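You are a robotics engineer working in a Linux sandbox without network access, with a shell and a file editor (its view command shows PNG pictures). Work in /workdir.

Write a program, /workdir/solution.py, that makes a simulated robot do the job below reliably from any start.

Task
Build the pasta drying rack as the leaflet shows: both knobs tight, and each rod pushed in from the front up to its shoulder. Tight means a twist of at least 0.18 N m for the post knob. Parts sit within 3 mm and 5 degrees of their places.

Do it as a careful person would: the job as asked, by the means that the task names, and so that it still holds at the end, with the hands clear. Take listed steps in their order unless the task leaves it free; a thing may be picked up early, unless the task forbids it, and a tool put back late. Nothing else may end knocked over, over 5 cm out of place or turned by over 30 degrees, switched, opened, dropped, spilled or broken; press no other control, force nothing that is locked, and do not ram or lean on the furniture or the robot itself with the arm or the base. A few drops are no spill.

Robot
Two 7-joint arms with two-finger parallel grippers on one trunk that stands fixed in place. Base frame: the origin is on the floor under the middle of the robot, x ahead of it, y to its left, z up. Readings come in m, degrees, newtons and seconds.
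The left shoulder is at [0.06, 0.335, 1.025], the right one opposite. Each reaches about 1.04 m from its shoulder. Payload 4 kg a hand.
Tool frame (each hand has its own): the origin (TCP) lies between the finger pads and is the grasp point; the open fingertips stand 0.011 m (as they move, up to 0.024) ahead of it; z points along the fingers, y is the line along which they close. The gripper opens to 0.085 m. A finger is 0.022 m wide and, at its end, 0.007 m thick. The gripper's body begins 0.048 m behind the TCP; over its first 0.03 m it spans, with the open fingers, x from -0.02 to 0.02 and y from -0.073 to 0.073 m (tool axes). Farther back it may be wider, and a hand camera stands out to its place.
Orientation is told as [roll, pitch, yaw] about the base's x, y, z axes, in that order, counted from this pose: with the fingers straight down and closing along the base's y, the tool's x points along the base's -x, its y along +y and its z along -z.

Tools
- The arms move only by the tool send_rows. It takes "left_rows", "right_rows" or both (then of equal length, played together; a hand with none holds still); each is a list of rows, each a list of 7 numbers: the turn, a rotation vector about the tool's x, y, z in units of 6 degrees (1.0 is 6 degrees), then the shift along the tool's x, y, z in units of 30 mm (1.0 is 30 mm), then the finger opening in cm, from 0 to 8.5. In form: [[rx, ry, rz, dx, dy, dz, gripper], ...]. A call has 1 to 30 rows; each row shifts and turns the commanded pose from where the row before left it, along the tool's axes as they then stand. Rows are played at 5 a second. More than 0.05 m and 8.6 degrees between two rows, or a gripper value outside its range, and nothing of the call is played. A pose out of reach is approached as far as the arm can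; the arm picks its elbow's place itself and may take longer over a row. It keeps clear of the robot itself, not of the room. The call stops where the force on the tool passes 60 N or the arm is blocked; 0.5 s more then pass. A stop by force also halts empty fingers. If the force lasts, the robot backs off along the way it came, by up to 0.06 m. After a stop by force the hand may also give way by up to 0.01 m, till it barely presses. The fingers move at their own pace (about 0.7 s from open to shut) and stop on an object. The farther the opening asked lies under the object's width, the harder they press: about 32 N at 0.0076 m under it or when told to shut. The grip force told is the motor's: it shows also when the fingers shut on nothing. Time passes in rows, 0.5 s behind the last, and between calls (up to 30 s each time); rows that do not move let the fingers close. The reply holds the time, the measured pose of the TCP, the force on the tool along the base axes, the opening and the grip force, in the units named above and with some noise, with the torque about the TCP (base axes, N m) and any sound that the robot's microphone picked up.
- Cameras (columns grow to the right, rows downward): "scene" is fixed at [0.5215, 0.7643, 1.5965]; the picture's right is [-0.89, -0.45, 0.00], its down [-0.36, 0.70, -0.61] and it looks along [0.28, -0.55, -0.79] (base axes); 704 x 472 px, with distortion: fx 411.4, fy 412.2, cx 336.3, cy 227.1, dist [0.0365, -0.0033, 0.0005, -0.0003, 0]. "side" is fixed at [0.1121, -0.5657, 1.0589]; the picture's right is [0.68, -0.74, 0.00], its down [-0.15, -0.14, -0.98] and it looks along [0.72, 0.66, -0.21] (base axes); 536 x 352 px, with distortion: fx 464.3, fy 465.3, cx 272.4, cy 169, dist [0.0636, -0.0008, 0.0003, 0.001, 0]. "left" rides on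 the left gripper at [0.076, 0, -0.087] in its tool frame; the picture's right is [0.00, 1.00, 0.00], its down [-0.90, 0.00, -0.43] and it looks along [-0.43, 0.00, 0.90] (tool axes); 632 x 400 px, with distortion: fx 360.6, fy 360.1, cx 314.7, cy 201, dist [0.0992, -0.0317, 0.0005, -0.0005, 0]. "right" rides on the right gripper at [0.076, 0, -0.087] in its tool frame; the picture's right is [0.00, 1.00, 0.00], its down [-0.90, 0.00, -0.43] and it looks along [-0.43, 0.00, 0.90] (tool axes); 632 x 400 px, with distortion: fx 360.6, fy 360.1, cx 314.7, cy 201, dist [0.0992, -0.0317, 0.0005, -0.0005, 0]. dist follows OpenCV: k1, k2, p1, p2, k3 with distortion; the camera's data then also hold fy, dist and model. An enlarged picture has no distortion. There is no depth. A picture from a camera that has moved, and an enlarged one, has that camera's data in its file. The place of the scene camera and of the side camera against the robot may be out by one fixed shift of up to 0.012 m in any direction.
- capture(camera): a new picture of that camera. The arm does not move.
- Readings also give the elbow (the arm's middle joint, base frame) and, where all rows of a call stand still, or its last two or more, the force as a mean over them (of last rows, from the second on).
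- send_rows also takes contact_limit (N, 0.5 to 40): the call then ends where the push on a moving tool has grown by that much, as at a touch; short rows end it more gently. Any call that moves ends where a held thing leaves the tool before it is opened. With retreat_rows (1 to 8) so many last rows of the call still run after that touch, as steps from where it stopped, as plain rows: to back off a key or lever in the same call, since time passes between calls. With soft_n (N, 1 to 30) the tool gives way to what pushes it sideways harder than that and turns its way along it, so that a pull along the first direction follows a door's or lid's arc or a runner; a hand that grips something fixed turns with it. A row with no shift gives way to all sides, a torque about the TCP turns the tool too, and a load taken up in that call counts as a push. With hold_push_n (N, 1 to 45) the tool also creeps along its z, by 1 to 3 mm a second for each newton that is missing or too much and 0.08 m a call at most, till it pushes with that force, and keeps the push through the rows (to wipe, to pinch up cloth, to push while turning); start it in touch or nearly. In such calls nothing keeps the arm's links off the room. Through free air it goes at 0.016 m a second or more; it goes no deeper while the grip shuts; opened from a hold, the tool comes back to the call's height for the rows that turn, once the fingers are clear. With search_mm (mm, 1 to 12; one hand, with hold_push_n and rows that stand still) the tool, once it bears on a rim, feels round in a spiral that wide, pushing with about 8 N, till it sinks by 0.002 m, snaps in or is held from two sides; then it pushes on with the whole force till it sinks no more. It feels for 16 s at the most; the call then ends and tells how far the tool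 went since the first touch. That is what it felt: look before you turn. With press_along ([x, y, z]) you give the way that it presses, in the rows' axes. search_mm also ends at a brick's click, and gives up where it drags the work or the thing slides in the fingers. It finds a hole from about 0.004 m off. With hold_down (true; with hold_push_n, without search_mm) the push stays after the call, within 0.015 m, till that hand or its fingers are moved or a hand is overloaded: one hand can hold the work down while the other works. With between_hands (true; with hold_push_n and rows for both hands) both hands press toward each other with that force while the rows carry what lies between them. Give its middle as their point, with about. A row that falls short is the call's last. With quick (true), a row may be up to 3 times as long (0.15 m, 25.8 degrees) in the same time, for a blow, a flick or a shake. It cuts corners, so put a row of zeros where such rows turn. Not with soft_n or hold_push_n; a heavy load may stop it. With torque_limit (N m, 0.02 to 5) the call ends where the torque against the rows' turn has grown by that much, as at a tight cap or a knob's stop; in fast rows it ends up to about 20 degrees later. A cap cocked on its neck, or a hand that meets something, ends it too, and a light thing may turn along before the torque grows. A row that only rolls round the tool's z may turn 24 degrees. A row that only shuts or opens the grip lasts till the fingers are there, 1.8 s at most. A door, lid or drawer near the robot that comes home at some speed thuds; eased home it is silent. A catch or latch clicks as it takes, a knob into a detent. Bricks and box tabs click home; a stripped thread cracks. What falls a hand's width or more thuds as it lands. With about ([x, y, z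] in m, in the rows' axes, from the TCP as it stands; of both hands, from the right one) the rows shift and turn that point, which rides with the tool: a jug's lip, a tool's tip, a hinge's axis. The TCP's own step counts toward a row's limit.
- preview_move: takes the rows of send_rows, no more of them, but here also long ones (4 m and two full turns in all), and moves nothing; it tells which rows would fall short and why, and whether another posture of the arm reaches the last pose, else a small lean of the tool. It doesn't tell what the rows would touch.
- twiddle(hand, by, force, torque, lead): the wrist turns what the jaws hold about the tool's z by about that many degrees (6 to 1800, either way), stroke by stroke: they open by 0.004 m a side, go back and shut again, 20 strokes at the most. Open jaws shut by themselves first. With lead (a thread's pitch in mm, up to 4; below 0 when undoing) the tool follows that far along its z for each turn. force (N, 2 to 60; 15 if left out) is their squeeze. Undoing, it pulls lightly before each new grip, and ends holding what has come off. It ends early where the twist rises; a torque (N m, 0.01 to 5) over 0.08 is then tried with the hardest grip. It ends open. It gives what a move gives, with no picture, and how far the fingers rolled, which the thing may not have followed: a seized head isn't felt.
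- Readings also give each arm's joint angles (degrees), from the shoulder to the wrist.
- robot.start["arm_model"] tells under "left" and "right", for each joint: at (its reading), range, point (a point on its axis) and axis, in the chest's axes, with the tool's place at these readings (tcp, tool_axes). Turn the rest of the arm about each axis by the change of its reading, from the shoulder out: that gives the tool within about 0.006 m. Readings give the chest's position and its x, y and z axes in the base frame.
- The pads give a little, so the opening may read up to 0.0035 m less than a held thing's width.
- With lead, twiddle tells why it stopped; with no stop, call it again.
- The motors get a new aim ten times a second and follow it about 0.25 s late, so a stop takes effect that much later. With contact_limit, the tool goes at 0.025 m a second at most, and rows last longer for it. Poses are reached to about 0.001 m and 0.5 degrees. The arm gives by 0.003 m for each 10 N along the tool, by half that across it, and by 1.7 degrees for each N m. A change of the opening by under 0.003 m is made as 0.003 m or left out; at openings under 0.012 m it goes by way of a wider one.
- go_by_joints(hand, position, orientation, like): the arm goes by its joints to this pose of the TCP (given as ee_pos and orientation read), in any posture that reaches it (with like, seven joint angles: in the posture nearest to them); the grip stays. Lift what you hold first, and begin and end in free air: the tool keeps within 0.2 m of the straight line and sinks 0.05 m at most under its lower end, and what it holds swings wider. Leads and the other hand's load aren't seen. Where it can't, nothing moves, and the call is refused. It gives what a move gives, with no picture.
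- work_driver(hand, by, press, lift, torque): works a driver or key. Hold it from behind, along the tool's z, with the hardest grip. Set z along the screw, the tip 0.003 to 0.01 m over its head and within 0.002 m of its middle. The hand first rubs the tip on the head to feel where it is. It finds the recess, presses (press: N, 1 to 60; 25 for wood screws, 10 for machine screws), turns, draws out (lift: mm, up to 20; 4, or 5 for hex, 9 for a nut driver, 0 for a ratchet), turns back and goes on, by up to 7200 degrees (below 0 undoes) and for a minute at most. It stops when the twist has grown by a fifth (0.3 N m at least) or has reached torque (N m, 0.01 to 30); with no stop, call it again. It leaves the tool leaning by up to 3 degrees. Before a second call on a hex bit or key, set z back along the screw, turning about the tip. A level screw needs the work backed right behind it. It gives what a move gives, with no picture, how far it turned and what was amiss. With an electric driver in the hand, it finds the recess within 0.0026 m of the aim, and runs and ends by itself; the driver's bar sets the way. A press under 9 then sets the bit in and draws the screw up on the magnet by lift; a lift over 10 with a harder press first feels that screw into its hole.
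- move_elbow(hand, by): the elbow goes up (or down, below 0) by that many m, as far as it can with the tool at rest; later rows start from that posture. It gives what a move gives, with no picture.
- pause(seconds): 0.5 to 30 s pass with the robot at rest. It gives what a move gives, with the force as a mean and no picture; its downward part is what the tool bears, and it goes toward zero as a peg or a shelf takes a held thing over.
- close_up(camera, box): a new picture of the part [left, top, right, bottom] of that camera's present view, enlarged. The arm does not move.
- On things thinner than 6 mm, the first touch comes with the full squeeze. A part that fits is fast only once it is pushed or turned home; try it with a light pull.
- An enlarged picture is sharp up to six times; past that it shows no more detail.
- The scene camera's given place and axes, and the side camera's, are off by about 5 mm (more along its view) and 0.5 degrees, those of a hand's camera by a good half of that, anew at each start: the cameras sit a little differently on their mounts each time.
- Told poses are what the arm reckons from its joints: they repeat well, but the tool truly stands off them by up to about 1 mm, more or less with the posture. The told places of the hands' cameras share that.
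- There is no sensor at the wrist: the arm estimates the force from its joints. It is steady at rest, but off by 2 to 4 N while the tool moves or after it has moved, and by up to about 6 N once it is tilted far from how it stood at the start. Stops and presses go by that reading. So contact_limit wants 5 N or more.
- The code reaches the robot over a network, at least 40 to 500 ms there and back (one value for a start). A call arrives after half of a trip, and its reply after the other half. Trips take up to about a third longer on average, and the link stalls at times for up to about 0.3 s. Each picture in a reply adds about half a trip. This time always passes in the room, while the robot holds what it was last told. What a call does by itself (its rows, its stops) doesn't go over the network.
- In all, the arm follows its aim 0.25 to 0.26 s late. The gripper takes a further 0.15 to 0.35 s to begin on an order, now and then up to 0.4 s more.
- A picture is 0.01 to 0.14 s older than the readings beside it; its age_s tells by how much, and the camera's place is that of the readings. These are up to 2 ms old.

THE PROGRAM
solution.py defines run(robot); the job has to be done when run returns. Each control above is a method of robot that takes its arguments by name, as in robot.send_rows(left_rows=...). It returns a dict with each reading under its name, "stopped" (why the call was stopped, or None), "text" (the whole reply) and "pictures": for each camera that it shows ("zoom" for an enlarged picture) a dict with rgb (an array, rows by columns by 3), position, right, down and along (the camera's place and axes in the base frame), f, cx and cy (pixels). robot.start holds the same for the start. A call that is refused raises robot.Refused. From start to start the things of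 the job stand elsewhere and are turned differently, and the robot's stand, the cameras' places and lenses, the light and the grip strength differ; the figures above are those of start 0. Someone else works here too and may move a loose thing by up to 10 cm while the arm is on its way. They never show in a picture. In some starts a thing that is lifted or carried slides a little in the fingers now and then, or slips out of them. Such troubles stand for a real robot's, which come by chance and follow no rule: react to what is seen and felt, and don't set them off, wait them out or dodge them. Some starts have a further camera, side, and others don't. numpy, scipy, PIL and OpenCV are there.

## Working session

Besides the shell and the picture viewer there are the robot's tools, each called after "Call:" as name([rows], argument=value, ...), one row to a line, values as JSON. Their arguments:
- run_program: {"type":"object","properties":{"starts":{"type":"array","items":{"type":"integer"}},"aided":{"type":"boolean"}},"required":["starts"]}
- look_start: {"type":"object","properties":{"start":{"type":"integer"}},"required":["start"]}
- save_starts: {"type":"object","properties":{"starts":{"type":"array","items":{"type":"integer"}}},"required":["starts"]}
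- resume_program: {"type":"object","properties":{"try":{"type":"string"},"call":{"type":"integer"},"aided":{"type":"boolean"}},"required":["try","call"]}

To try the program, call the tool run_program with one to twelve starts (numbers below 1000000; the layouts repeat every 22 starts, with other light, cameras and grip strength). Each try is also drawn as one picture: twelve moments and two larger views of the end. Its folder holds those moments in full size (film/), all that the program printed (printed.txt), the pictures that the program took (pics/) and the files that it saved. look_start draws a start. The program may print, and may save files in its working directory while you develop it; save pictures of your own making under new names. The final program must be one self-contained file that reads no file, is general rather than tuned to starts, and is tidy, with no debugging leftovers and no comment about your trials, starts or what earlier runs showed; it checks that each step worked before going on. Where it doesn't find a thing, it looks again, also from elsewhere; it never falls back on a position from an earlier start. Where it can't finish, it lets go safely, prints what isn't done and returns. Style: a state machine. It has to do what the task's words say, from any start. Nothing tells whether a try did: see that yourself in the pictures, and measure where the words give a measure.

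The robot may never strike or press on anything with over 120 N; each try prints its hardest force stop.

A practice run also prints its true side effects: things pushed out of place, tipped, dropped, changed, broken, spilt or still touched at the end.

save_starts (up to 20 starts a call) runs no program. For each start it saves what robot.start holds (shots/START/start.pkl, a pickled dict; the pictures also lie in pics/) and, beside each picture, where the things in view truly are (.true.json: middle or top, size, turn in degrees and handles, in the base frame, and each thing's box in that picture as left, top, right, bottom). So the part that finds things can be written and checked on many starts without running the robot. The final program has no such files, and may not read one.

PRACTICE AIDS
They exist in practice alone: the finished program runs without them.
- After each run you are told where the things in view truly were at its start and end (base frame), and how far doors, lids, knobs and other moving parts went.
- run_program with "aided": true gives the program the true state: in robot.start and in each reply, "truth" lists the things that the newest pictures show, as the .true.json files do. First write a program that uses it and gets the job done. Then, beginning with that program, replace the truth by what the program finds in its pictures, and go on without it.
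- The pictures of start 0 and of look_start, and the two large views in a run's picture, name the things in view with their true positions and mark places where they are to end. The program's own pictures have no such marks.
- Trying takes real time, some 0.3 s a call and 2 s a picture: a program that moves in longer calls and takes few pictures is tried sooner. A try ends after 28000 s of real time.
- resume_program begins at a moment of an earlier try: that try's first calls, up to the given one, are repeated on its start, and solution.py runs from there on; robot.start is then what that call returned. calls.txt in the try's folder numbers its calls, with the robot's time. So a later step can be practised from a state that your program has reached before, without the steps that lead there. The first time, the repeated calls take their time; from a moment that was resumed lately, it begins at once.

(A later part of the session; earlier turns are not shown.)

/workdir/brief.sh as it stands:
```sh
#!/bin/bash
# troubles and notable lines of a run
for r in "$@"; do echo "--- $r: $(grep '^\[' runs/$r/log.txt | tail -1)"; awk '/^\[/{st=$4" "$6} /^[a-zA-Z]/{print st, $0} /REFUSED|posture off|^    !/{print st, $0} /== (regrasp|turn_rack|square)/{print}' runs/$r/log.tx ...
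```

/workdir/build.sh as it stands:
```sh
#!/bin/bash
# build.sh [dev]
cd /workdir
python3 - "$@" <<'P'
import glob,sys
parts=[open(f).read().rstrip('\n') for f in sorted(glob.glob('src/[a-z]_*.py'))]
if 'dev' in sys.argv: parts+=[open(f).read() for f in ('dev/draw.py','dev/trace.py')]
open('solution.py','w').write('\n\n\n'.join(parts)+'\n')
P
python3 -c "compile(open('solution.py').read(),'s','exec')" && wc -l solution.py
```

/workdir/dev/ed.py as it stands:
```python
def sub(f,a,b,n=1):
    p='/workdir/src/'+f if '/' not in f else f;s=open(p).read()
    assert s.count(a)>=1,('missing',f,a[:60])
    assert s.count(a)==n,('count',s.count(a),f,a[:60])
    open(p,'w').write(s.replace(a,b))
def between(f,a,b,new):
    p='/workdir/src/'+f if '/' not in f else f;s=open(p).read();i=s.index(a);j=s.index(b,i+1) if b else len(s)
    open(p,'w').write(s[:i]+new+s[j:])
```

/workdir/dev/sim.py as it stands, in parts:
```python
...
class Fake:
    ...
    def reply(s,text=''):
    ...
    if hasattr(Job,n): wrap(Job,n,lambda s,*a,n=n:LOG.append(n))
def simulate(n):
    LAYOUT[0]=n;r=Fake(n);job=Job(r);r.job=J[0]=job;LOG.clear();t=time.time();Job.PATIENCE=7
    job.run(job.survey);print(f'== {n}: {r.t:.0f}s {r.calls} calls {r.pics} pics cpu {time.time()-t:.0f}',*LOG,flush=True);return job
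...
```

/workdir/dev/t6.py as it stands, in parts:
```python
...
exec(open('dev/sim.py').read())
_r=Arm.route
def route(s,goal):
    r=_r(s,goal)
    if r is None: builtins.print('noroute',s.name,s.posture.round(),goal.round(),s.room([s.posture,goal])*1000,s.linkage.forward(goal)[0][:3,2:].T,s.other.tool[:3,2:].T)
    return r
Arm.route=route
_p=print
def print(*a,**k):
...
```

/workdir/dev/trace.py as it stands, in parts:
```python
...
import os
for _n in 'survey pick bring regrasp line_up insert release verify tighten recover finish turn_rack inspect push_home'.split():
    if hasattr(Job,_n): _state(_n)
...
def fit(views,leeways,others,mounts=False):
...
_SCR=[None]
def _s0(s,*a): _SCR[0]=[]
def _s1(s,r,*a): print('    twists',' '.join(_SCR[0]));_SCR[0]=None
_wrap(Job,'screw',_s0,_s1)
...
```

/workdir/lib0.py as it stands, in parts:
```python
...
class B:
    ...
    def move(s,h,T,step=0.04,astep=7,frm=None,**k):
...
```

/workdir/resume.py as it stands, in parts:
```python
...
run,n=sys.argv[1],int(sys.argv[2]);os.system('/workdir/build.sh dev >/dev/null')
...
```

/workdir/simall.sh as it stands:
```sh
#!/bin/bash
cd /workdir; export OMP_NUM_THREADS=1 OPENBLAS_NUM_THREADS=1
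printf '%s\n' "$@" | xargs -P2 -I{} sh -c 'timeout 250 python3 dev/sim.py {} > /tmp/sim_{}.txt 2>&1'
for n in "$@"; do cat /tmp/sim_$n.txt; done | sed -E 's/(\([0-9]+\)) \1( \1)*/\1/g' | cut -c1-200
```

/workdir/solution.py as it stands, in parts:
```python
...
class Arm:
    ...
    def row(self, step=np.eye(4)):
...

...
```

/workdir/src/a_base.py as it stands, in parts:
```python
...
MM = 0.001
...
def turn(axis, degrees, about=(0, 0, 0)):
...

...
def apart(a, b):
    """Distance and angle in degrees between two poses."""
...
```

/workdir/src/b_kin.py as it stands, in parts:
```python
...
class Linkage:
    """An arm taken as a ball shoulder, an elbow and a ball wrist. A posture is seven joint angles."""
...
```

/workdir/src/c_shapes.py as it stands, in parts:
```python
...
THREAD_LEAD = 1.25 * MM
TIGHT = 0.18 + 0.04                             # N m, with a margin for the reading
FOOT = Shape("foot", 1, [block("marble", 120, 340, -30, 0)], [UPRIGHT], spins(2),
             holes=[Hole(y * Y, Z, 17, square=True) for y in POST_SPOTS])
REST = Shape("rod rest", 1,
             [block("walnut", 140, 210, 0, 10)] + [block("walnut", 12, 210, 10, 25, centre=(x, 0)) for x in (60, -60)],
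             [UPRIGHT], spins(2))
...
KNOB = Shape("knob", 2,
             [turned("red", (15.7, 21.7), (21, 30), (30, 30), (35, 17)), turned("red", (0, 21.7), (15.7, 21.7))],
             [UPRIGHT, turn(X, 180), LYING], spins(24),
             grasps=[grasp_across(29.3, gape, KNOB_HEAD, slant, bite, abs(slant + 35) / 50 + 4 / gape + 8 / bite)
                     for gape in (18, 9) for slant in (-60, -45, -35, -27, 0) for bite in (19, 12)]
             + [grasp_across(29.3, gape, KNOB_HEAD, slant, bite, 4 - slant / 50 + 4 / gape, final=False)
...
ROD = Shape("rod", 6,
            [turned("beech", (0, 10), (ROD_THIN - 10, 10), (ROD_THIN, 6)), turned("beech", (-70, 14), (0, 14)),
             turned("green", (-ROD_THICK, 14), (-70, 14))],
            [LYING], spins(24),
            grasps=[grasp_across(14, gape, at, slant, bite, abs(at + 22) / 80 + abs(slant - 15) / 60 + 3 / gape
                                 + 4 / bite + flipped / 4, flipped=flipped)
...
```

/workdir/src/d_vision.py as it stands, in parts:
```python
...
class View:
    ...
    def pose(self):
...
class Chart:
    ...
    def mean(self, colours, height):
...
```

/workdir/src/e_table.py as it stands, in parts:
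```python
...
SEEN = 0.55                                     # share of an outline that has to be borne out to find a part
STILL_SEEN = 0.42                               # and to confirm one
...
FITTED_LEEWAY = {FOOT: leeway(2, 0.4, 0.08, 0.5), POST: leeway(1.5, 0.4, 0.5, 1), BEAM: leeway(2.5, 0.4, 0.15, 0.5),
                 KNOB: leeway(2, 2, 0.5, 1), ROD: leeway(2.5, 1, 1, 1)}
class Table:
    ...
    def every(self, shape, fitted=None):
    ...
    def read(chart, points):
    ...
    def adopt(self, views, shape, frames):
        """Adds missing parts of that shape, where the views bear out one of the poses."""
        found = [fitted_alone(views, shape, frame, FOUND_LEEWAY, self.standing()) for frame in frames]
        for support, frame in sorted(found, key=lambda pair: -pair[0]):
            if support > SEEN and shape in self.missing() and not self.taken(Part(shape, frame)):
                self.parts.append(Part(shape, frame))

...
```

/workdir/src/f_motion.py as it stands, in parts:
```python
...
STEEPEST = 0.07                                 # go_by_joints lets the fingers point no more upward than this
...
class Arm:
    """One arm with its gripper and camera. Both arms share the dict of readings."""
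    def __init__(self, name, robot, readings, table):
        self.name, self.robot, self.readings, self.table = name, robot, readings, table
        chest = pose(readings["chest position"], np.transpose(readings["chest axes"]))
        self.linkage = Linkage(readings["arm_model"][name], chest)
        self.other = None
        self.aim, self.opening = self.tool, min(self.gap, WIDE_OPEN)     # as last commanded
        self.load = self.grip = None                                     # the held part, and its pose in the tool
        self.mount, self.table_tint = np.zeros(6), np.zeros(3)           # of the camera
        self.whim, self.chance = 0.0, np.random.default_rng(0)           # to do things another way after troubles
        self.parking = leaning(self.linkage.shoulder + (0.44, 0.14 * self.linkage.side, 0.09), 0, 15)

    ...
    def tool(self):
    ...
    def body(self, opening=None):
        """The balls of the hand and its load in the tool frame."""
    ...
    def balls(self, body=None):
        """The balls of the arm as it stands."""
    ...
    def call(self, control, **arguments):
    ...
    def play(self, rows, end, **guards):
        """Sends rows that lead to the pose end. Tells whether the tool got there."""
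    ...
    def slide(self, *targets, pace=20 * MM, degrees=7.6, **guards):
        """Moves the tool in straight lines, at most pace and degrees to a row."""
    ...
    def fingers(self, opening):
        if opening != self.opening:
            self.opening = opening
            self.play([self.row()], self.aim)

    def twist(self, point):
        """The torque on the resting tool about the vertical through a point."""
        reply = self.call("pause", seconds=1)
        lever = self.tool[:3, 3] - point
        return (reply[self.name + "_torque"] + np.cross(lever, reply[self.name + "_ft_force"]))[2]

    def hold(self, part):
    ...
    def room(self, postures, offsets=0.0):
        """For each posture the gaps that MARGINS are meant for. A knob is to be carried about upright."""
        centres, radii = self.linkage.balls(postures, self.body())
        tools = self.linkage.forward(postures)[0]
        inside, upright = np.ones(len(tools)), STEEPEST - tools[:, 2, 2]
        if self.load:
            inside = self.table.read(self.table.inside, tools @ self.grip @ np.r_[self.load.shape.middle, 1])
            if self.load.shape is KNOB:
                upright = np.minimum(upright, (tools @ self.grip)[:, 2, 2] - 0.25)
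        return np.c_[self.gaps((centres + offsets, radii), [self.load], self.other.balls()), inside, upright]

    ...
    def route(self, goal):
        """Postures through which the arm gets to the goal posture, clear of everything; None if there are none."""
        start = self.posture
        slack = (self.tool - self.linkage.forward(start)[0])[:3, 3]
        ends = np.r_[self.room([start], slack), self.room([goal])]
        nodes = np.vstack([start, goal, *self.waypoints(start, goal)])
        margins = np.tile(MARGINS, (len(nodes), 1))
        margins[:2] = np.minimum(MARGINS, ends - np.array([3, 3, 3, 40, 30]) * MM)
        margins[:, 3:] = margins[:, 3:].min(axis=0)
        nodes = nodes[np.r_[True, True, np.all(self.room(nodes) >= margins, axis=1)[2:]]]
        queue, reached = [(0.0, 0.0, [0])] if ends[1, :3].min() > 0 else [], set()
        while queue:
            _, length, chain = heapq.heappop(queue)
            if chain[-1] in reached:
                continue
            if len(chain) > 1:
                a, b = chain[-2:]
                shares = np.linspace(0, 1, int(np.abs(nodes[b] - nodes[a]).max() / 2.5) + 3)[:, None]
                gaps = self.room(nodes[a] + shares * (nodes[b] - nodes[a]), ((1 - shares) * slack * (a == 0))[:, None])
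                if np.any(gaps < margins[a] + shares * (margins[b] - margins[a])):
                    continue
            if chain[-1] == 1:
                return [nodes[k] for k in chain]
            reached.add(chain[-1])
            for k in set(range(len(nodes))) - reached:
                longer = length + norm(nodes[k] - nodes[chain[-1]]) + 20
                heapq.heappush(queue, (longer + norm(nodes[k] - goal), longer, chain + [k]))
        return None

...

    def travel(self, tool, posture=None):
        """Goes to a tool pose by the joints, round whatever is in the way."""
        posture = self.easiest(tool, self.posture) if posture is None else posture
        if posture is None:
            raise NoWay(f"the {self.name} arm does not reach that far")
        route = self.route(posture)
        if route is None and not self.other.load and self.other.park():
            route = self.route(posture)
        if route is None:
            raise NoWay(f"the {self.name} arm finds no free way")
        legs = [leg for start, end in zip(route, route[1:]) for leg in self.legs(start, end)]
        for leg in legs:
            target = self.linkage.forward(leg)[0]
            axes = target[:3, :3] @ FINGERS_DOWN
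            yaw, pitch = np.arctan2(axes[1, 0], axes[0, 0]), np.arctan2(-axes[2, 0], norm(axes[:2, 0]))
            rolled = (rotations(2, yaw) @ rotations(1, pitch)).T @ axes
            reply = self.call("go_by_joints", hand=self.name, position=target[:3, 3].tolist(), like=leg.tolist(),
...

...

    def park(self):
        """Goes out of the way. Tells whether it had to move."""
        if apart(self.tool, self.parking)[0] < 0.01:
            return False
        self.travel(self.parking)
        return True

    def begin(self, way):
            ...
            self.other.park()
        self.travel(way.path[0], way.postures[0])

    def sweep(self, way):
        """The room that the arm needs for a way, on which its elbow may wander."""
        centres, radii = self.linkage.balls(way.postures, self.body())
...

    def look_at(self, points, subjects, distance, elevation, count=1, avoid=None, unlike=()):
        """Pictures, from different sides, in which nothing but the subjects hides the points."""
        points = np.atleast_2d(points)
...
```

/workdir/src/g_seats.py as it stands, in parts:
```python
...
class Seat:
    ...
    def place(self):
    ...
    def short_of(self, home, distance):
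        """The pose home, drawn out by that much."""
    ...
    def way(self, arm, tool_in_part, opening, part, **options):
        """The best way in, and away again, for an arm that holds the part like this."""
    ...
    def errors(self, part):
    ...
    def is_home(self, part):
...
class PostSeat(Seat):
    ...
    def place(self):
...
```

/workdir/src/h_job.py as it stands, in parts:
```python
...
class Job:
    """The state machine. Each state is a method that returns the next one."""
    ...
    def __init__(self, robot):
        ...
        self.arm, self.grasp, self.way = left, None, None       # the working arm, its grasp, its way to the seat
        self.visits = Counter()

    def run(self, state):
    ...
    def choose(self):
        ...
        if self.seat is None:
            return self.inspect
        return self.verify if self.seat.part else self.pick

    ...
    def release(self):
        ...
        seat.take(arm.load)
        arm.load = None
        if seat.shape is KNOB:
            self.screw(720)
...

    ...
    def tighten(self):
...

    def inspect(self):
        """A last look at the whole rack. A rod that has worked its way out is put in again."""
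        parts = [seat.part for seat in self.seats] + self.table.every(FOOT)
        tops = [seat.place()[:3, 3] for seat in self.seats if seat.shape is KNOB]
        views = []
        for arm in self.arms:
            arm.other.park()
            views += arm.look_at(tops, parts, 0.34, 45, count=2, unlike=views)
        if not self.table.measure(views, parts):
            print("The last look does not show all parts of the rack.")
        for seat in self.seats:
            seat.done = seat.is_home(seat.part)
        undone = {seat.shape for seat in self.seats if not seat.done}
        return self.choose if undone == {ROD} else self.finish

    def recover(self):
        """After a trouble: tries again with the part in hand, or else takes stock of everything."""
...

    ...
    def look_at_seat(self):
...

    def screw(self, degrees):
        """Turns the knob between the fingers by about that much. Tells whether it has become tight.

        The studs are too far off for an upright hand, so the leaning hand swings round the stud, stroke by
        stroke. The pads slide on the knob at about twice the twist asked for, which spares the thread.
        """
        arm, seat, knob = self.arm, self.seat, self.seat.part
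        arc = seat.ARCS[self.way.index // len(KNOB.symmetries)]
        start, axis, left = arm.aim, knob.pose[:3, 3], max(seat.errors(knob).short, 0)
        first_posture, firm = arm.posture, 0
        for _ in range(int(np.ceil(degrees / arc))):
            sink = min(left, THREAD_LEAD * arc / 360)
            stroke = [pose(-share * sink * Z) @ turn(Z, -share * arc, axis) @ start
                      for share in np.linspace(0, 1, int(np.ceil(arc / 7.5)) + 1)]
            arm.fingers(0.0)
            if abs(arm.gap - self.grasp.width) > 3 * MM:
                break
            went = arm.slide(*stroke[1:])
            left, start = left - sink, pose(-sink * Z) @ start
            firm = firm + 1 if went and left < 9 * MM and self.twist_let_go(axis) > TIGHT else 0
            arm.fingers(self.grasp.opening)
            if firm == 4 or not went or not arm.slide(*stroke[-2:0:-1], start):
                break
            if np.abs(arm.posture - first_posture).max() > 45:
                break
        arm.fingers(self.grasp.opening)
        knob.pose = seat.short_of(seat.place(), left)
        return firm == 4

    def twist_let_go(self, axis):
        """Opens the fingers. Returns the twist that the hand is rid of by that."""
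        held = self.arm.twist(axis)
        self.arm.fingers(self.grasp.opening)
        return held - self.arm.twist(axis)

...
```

```bash
cd /workdir && python3 - <<'E'
exec(open('/workdir/dev/ed.py').read())
f='f_motion.py'
between(f,'        """The room that the arm needs','\n    def look_at','''        """The room that the arm needs for a way. The more the tool turns, the more the elbow wanders."""
        postures = self.linkage.postures(way.path)[:, :len(Linkage.SWIVELS):2]
        wander = np.array([[20 + 0.8 * apart(tool, way.path[0])[1]] for tool in way.path])
        likely = np.abs(postures - way.postures[:, None])[..., 2] < wander
        centres, radii = self.linkage.balls(way.postures, self.body())
        links, link_radii = self.linkage.balls(postures[likely], np.zeros((0, 4)))
        return (np.vstack([*centres, *links])[None],
                np.r_[np.tile(radii, len(centres)), np.tile(link_radii, len(links))])
''')
sub(f,'STEEPEST - tools[:, 2, 2]','3 * STEEPEST - tools[:, 2, 2]')
sub(f,'nodes[chain[-1]]) + 20','nodes[chain[-1]]) + 20 + self.chance.uniform(0, 100 * self.whim)')
sub(f,'''        if route is None and not self.other.load and self.other.park():
            route = self.route(posture)
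''','''        if route is None:
            if not self.other.load:
                self.other.park()
            route = self.route(posture) or self.route(posture)
''')
sub(f,'''        """Goes out of the way. Tells whether it had to move."""
        if apart(self.tool, self.parking)[0] < 0.01:
            return False
        self.travel(self.parking)
        return True
''','''        if apart(self.tool, self.parking)[0] > 0.01:
            self.travel(self.parking, insist)
''')
sub(f,'def park(self):','def park(self, insist=True):')
sub(f,'''    def travel(self, tool, posture=None):
        """Goes to a tool pose by the joints, round whatever is in the way."""''','''    def travel(self, tool, insist=True, posture=None):
        """Goes to a tool pose by the joints, round what is in the way. If it insists, an idle arm has to make room."""''')
sub(f,'''            if not self.other.load:
                self.other.park()
''','''            if insist and not self.other.load:
                self.other.park(insist=False)
''')
sub(f,'self.travel(way.path[0], way.postures[0])','self.travel(way.path[0], posture=way.postures[0])',2)
s='/workdir/dev/sim.py'
sub(s,"def simulate(n):","""_r=Arm.route
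def route(s,goal):
    r=_r(s,goal)
    if r is None: LOG.append('!')
    return r
Arm.route=route
def simulate(n):""")
E
./simall.sh 3 9 18 12 13 15 2 0
```

```text
== 3: 1374s 695 calls 161 pics cpu 31 pL1.2 ! ! ! ! ! ! ! ! ! pL1.8 bL0.0 hand_over bR2.0 kR3.5 (90) kL3.5 (90) ! (90) rR2.0 rR1.5 rR1.2 ! ! ! rR1.1 rR1.1 rR1.1
rod 6: the left arm finds no free way
== 9: 1449s 737 calls 173 pics cpu 28 pL2.2 pL1.2 put_down pL1.3 bL0.0 hand_over bR2.0 kR3.4 (90) kL3.6 (90) rL1.2 rR1.3 rR1.3 ! ! ! ! ! ! ! ! ! rR1.2 rR1.2 rR2.5 put_down ! ! ! ! rL1.6
== 18: 1405s 747 calls 159 pics cpu 14 pL1.9 pL2.6 bL0.3 hand_over bR1.6 kR4.1 (60) kL3.8 (90) rL1.2 rL1.2 rL1.2 rL1.3 rR1.3 rR1.3
== 12: 1321s 652 calls 159 pics cpu 15 pL1.3 pL1.2 bL1.1 kR3.5 (90) kL3.2 (120) rR1.0 rR1.0 rR1.0 rR1.1 rR1.1 rR1.5
== 13: 1392s 714 calls 161 pics cpu 24 pL1.2 ! ! ! pL2.2 bL0.0 hand_over bR2.0 kR3.3 (90) kL4.0 (60) (90) rR1.4 rR1.4 ! ! ! rR1.2 ! ! ! ! rR1.2 rR1.2 rR1.2
== 15: 1413s 711 calls 161 pics cpu 41 pL1.4 pL1.3 bR2.1 ! kR3.5 (90) kL3.7 (90) rL1.9 rR1.5 ! ! ! rR1.2 ! ! ! ! ! ! rR1.2 rR1.6 ! ! ! rL3.1 put_down rR1.7 ! ! !
== 2: 1435s 717 calls 163 pics cpu 17 pL1.2 pL1.2 put_down pL1.3 bL0.0 hand_over bR2.2 kR3.5 (90) kL3.7 (90) ! (90) rL1.1 rL1.1 rL1.1 rR1.1 rR1.1 rR1.5
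== 0: 1530s 854 calls 161 pics cpu 14 pL1.4 pL2.1 bL0.5 hand_over bR1.9 kR5.5 (40) kL3.9 (90) rR2.1 rR2.0 rR2.0 rR2.0 rR2.0 rL1.9 put_down rR2.2
```

```bash
cd /workdir && cat > dev/exp.py <<'E'
def experiment(job,name):
    job.seats=job.seats[:5];job.visits.clear()
    job.run(getattr(job,name))
E
./resume.py 027_start8 45 dev/exp.py
```

```text
try 027_start8 call 422 == pick left knob
```

Call:
resume_program(try="027_start8", call=422)

```text
start 8: the program ran to its end; ended at 2498 s after 696 calls; force stops 0; side effects: none; picture: runs/030_start8/film.png
truly, at the start (base frame, m): pasta rack foot middle [0.67, -0.011, 0.755], turned -95.0 degrees; rack post middle [0.622, 0.309, 0.752], turned -84.0 degrees; rack post middle [0.559, 0.384, 0.752], turned -93.0 degrees; cross beam middle [0.612, 0.251, 0.754], turned 0.0 degrees; drying rod middle [0.524, -0.234, 0.764], turned -90.0 degrees; drying rod middle [0.525, -0.27, 0.764], turned -90.0 degrees; drying rod middle [0.525, -0.306, 0.764], turned -90.0 degrees; drying rod middle [0.525, -0.342, 0.764], turned -90.0 degrees; drying rod middle [0.525, -0.378, 0.764], turned -90.0 degrees; drying rod middle [0.594, -0.526, 0.747], turned 140.0 degrees; post knob middle [0.549, 0.13, 0.757], turned -117.0 degrees; post knob middle [0.51, 0.029, 0.757], turned 5.0 degrees; rod rest middle [0.52, -0.323, 0.752], turned -90.0 degrees; leaflet middle [0.921, 0.059, 0.873], turned -99.0 degrees
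truly, at the end (base frame, m): pasta rack foot middle [0.67, -0.011, 0.755], turned -95.0 degrees; rack post middle [0.657, -0.15, 0.873], turned 172.0 degrees; rack post middle [0.682, 0.129, 0.873], turned 171.0 degrees; cross beam middle [0.669, -0.01, 0.974], turned -95.0 degrees; drying rod middle [0.524, -0.234, 0.764], turned -90.0 degrees; drying rod middle [0.525, -0.27, 0.764], turned -90.0 degrees; drying rod middle [0.525, -0.306, 0.764], turned -90.0 degrees; drying rod middle [0.525, -0.342, 0.764], turned -90.0 degrees; drying rod middle [0.525, -0.378, 0.764], turned -90.0 degrees; drying rod middle [0.594, -0.526, 0.747], turned 140.0 degrees; post knob middle [0.657, -0.15, 1.005], turned -125.0 degrees; post knob middle [0.682, 0.129, 1.005], turned -100.0 degrees; rod rest middle [0.52, -0.323, 0.752], turned -90.0 degrees
```

```bash
cd /workdir; cat runs/030_start8/log.txt | cut -c1-170 | head -90
```

```text
[902s cpu 1] #45 call 422 == pick left knob
    begin right cost 0.08 idx 18 [ 11.  39. -16.  93.  21.  54.  53.] [ 526.1 -198.5  842.3]
    fit1 rod rest 0.73/0.5 | rod 0.71/1.0 | rod 0.76/1.0 | rod 0.76/0.2 | rod 0.86/0.8 | rod 0.78/1.2 | knob 0.07/2.4
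left knob: the knob is no longer where it was
[914s cpu 1] #46 call 427 == recover left knob
    fit2 rod rest 0.69/0.4 | rod 0.94/0.3 | rod 0.95/0.7 | rod 0.94/0.8 | rod 0.92/0.5 | rod 0.91/0.6 | rod 0.93/1.0 | knob 0.12/10.8
    adopted []
    adopted [('knob', array([ 526.6, -167.1,  753.3]))]
    fit3 rod rest 0.69/0.4 | rod 0.94/0.2 | rod 0.94/0.3 | rod 0.94/0.3 | rod 0.92/0.3 | rod 0.90/0.3 | rod 0.93/0.3 | knob 0.82/0.3
[961s cpu 10] #47 call 453 == pick left knob
    begin left cost 0.90 idx 0 [ 44.  62. -11.  41.   9.  75.  39.] [ 525.8 -174.5  841.4]
    fit4 rod rest 0.77/0.9 | rod 0.84/0.8 | knob 0.70/2.0
    take left cost 4.52 at [10.9  0.  25.5] z [-10.   0.   0.] open 47
    gap 0.0296 25.2
    load5 0.73 [-0.9  0.2  2. ] [ 0.   1.7 -0. ]
[995s cpu 11] #48 call 467 == bring left knob
    begin left cost 2.73 idx 21 [ 48.  51.   0.  82. -90. -87.  48.] [ 672.8  121.4 1070.6]
[1007s cpu 11] #49 call 469 == line_up left knob
    load6 0.70 [-0.4  0.1  0.4] [-0.   0.5 -0. ]
    fit7 knob 0.67 [-0.7 -0.8  0.1] [ 1.  -1.3 -0. ] | beam 0.69 [ 0.6 -0.5  0.1] [ 0.   0.  -0.2]
[1020s cpu 13] #50 call 479 == insert left knob
    fit8 knob 0.70 [-0.7 -0.5  1.5] [-0.9  1.2 -0. ] | beam 0.70 [-0.7  0.1 -0. ] [-0.  -0.   0.1]
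    glance [7.7 0.8 1.3]
[1025s cpu 13] #51 call 485 == release left knob
    screwed (720,) False [ 41.9  54.8  -9.1  83.7 -85.  -90.7  42.1]
    twists 1 1 4 -8 0 2
[1115s cpu 13] #52 call 521 == verify left knob
    fit9 knob 0.77 [-0.8  0.9  0.6] [ 0.2 -1.   0. ] | beam 0.82 [-0.8  0.2 -0. ] [-0.   0.   0.4]
[1115s cpu 14] #53 call 523 == tighten left knob
    begin left cost 1.66 idx 21 [ 31.  41.   0.  50.  29.  80. -74.] [ 680.5  127.8 1072.8]
    screwed (900,) False [ 33.7  40.6   5.8  60.2  25.9  70.3 -76.7]
    twists 4 13 1 1 5 12 -2 -5
[1254s cpu 14] #54 call 577 == verify left knob
    fit10 knob 0.82 [ 0.2 -0.   1.7] [ 0.  0. -0.] | beam 0.75 [-0.2  0.3  0. ] [ 0.  -0.   0.1]
[1254s cpu 14] #55 call 579 == tighten left knob
    begin left cost 1.66 idx 21 [ 31.  40.  -0.  50.  29.  80. -74.] [ 680.1  128.1 1072.9]
    screwed (900,) False [ 34.5  39.9   7.1  61.4  25.2  69.3 -76.5]
    twists 6 4 10 -1 18 21 22 24
[1371s cpu 15] #56 call 630 == verify left knob
    fit11 knob 0.79 [ 0.8 -0.6  1.1] [0.1 0.1 0. ] | beam 0.71 [0.3 0.1 0. ] [0. 0. 0.]
[1371s cpu 15] #57 call 632 == tighten left knob
    begin left cost 1.66 idx 21 [ 31.  40.  -0.  50.  29.  80. -74.] [ 680.3  128.2 1072.9]
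    screwed (np.float64(801.4970405231179),) False [ 33.5  40.4   5.4  60.5  26.3  70.  -77. ]
    twists 12 15 31 19 30 26 21
[1480s cpu 15] #58 call 677 == verify left knob
    fit12 knob 0.82 [ 0.7 -0.8  1. ] [ 0.1  0.1 -0. ] | beam 0.78 [ 0.1 -0.2  0. ] [ 0.  0. -0.]
[1480s cpu 15] #59 call 679 == tighten left knob
    begin left cost 1.66 idx 21 [ 31.  41.   0.  50.  29.  80. -74.] [ 680.4  128.1 1072.9]
    screwed (np.float64(775.1898916520552),) False [ 33.9  40.7   6.4  60.2  25.2  70.2 -76.2]
    twists 32 34 18 20 23 21 16
[1587s cpu 16] #60 call 724 == verify left knob
    fit13 knob 0.82 [ 0.5 -0.5  1. ] [ 0.1  0.1 -0. ] | beam 0.73 [-0.2  0.2  0. ] [ 0.  0. -0.]
[1587s cpu 16] #61 call 726 == tighten left knob
    begin left cost 1.66 idx 21 [ 31.  40.  -0.  50.  29.  80. -74.] [ 680.3  128.3 1072.9]
    screwed (np.float64(776.008117869902),) False [ 34.4  40.3   6.7  60.8  25.4  69.7 -76.4]
    twists 22 10 9 7 19 21 12
[1693s cpu 16] #62 call 771 == verify left knob
    fit14 knob 0.81 [ 0.5 -0.9  1.2] [ 0.1  0.1 -0. ] | beam 0.74 [-0.1 -0.2  0. ] [ 0. -0. -0.]
[1693s cpu 16] #63 call 773 == tighten left knob
    begin left cost 1.66 idx 21 [ 31.  40.   0.  50.  29.  80. -74.] [ 680.2  128.1 1072.9]
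    screwed (np.float64(832.7866996403633),) False [ 33.4  40.3   5.3  60.7  26.   69.8 -76.9]
    twists 23 23 10 -3 8 11 14
[1798s cpu 17] #64 call 818 == verify left knob
    fit15 knob 0.82 [ 0.6 -0.8  1.2] [ 0.1  0.1 -0. ] | beam 0.75 [ 0.1 -0.1  0. ] [0. 0. 0.]
[1798s cpu 17] #65 call 820 == tighten left knob
    begin left cost 1.66 idx 21 [ 31.  40.   0.  50.  29.  80. -74.] [ 680.2  128.  1072.9]
    screwed (np.float64(853.7821601067865),) False [ 33.8  40.3   5.6  60.9  26.3  69.8 -77.6]
    twists 11 4 16 -8 5 1 15 22
[1918s cpu 17] #66 call 871 == verify left knob
    fit16 knob 0.81 [ 0.6 -0.6  0.9] [ 0.1  0.1 -0. ] | beam 0.73 [-0.   0.1 -0. ] [-0.  0. -0.]
[1918s cpu 17] #67 call 873 == tighten left knob
    begin left cost 1.66 idx 21 [ 31.  40.   0.  50.  29.  80. -74.] [ 680.3  128.2 1072.9]
    screwed (np.float64(777.6635349812967),) False [ 33.1  40.6   5.   60.   25.9  70.4 -76.6]
    twists 23 -0 8 22 31 5 15
[2029s cpu 18] #68 call 918 == verify left knob
    fit17 knob 0.82 [ 0.7 -0.5  0.9] [ 0.   0.1 -0. ] | beam 0.74 [ 0.1  0.2 -0. ] [-0.  0.  0.]
[2029s cpu 18] #69 call 920 == tighten left knob
    begin left cost 1.66 idx 21 [ 31.  40.   0.  50.  29.  80. -74.] [ 680.3  128.4 1072.9]
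    screwed (np.float64(753.8987741331517),) False [ 33.2  40.4   4.8  60.5  26.6  70.2 -77.1]
    twists 16 3 18 8 30 22 21
[2139s cpu 18] #70 call 965 == verify left knob
    fit18 knob 0.82 [ 0.7 -1.   1.1] [ 0.1  0.1 -0. ] | beam 0.78 [ 0.  -0.3  0. ] [ 0.  0. -0.]
[2139s cpu 18] #71 call 967 == tighten left knob
    begin left cost 1.66 idx 21 [ 31.  40.  -0.  50.  29.  80. -74.] [ 680.4  128.1 1072.9]
    screwed (np.float64(805.6101527166683),) False [ 33.5  40.6   5.5  60.3  26.2  70.4 -76.7]
    twists 7 14 22 17 11 35 26
[2246s cpu 19] #72 call 1012 == verify left knob
    fit19 knob 0.82 [ 0.8 -0.6  1.1] [ 0.1  0.1 -0. ] | beam 0.74 [0.  0.2 0. ] [ 0.   0.  -0.1]
[2246s cpu 19] #73 call 1014 == tighten left knob
    begin left cost 1.66 idx 21 [ 31.  40.  -0.  50.  29.  80. -74.] [ 680.5  128.2 1072.9]
```

```bash
cd /workdir && cat > dev/exp.py <<'E'
def experiment(job,name):
    job.seat=seat=job.seats[3];job.visits.clear()
    class Stop(Exception): pass
    def screw(self,deg): raise Stop
    Job.screw=screw
    job.look_at_seat()
    try: job.tighten()
    except Stop: pass
    arm=job.arm;axis=seat.part.pose[:3,3];start=arm.aim;R=arm.readings
    arm.robot.capture(camera='scene')
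    def tq(): return round(100*(R[arm.name+'_torque']+np.cross(arm.tool[:3,3]-axis,R[arm.name+'_ft_force']))[2])
    def yaw():
        T=R['truth'];T=T['things'] if isinstance(T,dict) and 'things' in T else T
        n=lambda w:min((t for t in T if w in t['name']),key=lambda t:norm(np.array(t['centre'][:2])-axis[:2]))
        return n('knob')['yaw'],n('rack post')['yaw']
    def still(n):
        o=[]
        for _ in range(n): arm.play([arm.row()],arm.aim);o.append(tq())
        return o
    print('open',still(8));print(str(R['truth'])[:200],[t for t in R['truth'] if 'knob' in str(t)]);print(yaw())
    for rep in range(2):
        arm.fingers(0.0);print('shut',still(5))
        arm.slide(*[turn(Z,-a,axis)@start for a in(7.5,15,22.5,30,37.5,45)]);print('after',tq(),still(8),yaw())
        arm.fingers(job.grasp.opening);print('open',still(6),yaw())
        if rep==0: arm.slide(*[turn(Z,-a,axis)@start for a in(37.5,30,22.5,15,7.5,0)])
    arm.fingers(0.0)
    for a in range(42,-1,-3):
        arm.slide(turn(Z,-a,axis)@start);print('undo',a,tq(),round(np.mean(still(3))),yaw())
    for a in range(3,61,3):
        arm.slide(turn(Z,-a,axis)@start);print('do',a,tq(),round(np.mean(still(3))),yaw())
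    arm.fingers(job.grasp.opening);print('open',still(6),yaw());print(R['text'])
E
./resume.py 027_start8 45 dev/exp.py
```

```text
try 027_start8 call 422 == pick left knob
```

Call:
resume_program(try="027_start8", call=422, aided=true)

```text
start 8: the program ran to its end; ended at 1113 s after 215 calls; force stops 0; side effects: none; picture: runs/031_start8/film.png
truly, at the start (base frame, m): pasta rack foot middle [0.67, -0.011, 0.755], turned -95.0 degrees; rack post middle [0.622, 0.309, 0.752], turned -84.0 degrees; rack post middle [0.559, 0.384, 0.752], turned -93.0 degrees; cross beam middle [0.612, 0.251, 0.754], turned 0.0 degrees; drying rod middle [0.524, -0.234, 0.764], turned -90.0 degrees; drying rod middle [0.525, -0.27, 0.764], turned -90.0 degrees; drying rod middle [0.525, -0.306, 0.764], turned -90.0 degrees; drying rod middle [0.525, -0.342, 0.764], turned -90.0 degrees; drying rod middle [0.525, -0.378, 0.764], turned -90.0 degrees; drying rod middle [0.594, -0.526, 0.747], turned 140.0 degrees; post knob middle [0.549, 0.13, 0.757], turned -117.0 degrees; post knob middle [0.51, 0.029, 0.757], turned 5.0 degrees; rod rest middle [0.52, -0.323, 0.752], turned -90.0 degrees; leaflet middle [0.921, 0.059, 0.873], turned -99.0 degrees
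truly, at the end (base frame, m): pasta rack foot middle [0.67, -0.011, 0.755], turned -95.0 degrees; rack post middle [0.658, -0.15, 0.873], turned 172.0 degrees; rack post middle [0.682, 0.129, 0.873], turned 176.0 degrees; cross beam middle [0.67, -0.01, 0.974], turned -95.0 degrees; drying rod middle [0.524, -0.234, 0.764], turned -90.0 degrees; drying rod middle [0.525, -0.27, 0.764], turned -90.0 degrees; drying rod middle [0.525, -0.306, 0.764], turned -90.0 degrees; drying rod middle [0.525, -0.342, 0.764], turned -90.0 degrees; drying rod middle [0.525, -0.378, 0.764], turned -90.0 degrees; drying rod middle [0.594, -0.526, 0.747], turned 140.0 degrees; post knob middle [0.658, -0.15, 1.005], turned -128.0 degrees; post knob middle [0.526, -0.168, 0.754], turned -180.0 degrees; rod rest middle [0.52, -0.323, 0.752], turned -90.0 degrees; leaflet middle [0.921, 0.059, 0.873], turned -99.0 degrees
```

```bash
cd /workdir; cat $(ls -d runs/*_start8 | tail -1)/log.txt | cut -c1-600 | head -70
```

```text
[923s cpu 1] #45 call 431 == tighten right knob
    begin right cost 1.68 idx 0 [ -3.  40. -14.  52. -21.  82.  79.] [ 656.9 -151.5 1072.6]
open [32, 34, 34, 34, 33, 35, 35, 34]
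[{'name': 'pasta rack foot', 'centre': [0.67, -0.011, 0.755], 'size': [0.34, 0.12, 0.03], 'yaw': -95.0, 'tilt': 0, 'foot_top_z': [0.74, 0.77]}, {'name': 'rack post', 'centre': [0.658, -0.15, 0.873], ' [{'name': 'post knob', 'centre': [0.658, -0.15, 1.005], 'size': [0.03, 0.029, 0.035], 'yaw': -126.0, 'tilt': 0, 'foot_top_z': [0.988, 1.023]}, {'name': 'post knob', 'centre': [0.526, -0.168, 0.754], 'size': [0.03, 0.029, 0.035], 'yaw': -180.0, 'tilt': 77, 'foot_top_z': [0.736, 0.772]}]
(-126.0, 171.0)
shut [34, 35, 33, 34, 34]
after 28 [24, 24, 22, 21, 16, 21, 20, 11] (-127.0, 171.0)
open [20, 19, 19, 20, 20, 18] (-127.0, 171.0)
shut [-2, -4, -3, -3, -4]
after 31 [27, 28, 28, 17, 14, 22, 26, 22] (-127.0, 171.0)
open [3, 4, 3, 4, 3, 2] (-127.0, 171.0)
undo 42 -25 -17 (-124.0, 174.0)
undo 39 -13 -4 (-121.0, 174.0)
undo 36 -14 -6 (-119.0, 174.0)
undo 33 -33 -26 (-116.0, 174.0)
undo 30 -13 -5 (-116.0, 174.0)
undo 27 0 4 (-116.0, 174.0)
undo 24 -2 2 (-116.0, 174.0)
undo 21 -7 -1 (-116.0, 174.0)
undo 18 -30 -26 (-113.0, 174.0)
undo 15 -19 -14 (-110.0, 174.0)
undo 12 -14 -11 (-106.0, 174.0)
undo 9 -9 -7 (-104.0, 174.0)
undo 6 5 6 (-101.0, 174.0)
undo 3 1 1 (-98.0, 174.0)
undo 0 -5 -4 (-95.0, 174.0)
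do 3 12 12 (-97.0, 172.0)
do 6 1 0 (-100.0, 171.0)
do 9 2 1 (-103.0, 171.0)
do 12 9 8 (-106.0, 171.0)
do 15 13 5 (-109.0, 171.0)
do 18 0 0 (-112.0, 171.0)
do 21 26 20 (-115.0, 171.0)
do 24 36 28 (-118.0, 171.0)
do 27 44 39 (-121.0, 171.0)
do 30 42 32 (-122.0, 171.0)
do 33 46 35 (-124.0, 171.0)
do 36 64 54 (-126.0, 171.0)
do 39 24 21 (-127.0, 171.0)
do 42 38 33 (-127.0, 171.0)
do 45 21 18 (-127.0, 171.0)
do 48 36 32 (-127.0, 171.0)
do 51 14 13 (-127.0, 171.0)
do 54 12 10 (-127.0, 171.0)
do 57 28 26 (-128.0, 171.0)
do 60 38 33 (-128.0, 171.0)
open [-1, 1, 0, 0, 1, 0] (-128.0, 172.0)
time_s: 1113.1
left_ee_pos: [0.5011, 0.4753, 1.115]
left_orientation: [0.0, 15.0, 179.8]
left_ft_force: [0.3, 0.5, 0.1]
left_mean force: [0.16, 0.63, -0.04]
left_torque: [-0.22, -0.1, 0.05]
left_finger_gap: 0.0853
left_grasp_force: 0.0
left_joint angles: [-22.5, 10.4, -0.4, 84.1, -5.9, 71.7, 23.5]
left_elbow: [0.1278, 0.3642, 1.439]
right_ee_pos: [0.6546, -0.1508, 1.0174]
right_orientation: [-0.1, 30.4, -155.3]
right_ft_force: [0.2, 0.5, -0.7]
right_mean force: [0.13, 0.47, -0.66]
right_torque: [0.1, -0.24, 0.0]
right_finger_gap: 0.0476
right_grasp_force: 0.1
right_joint angles: [19.0, 24.8, 7.5, 88.2, -14.8, 38.2, 21.0]
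right_elbow: [0.2289, -0.277, 1.4059]
right joints allow a turn about the tool's z of: [230.0, -210.0]
chest position: [0.0, -0.0001, 1.0248]
chest axes: [[1.0, 0.0, 0.0], [0.0, 1.0, 0.0], [0.0, 0.0, 1.0]]
```

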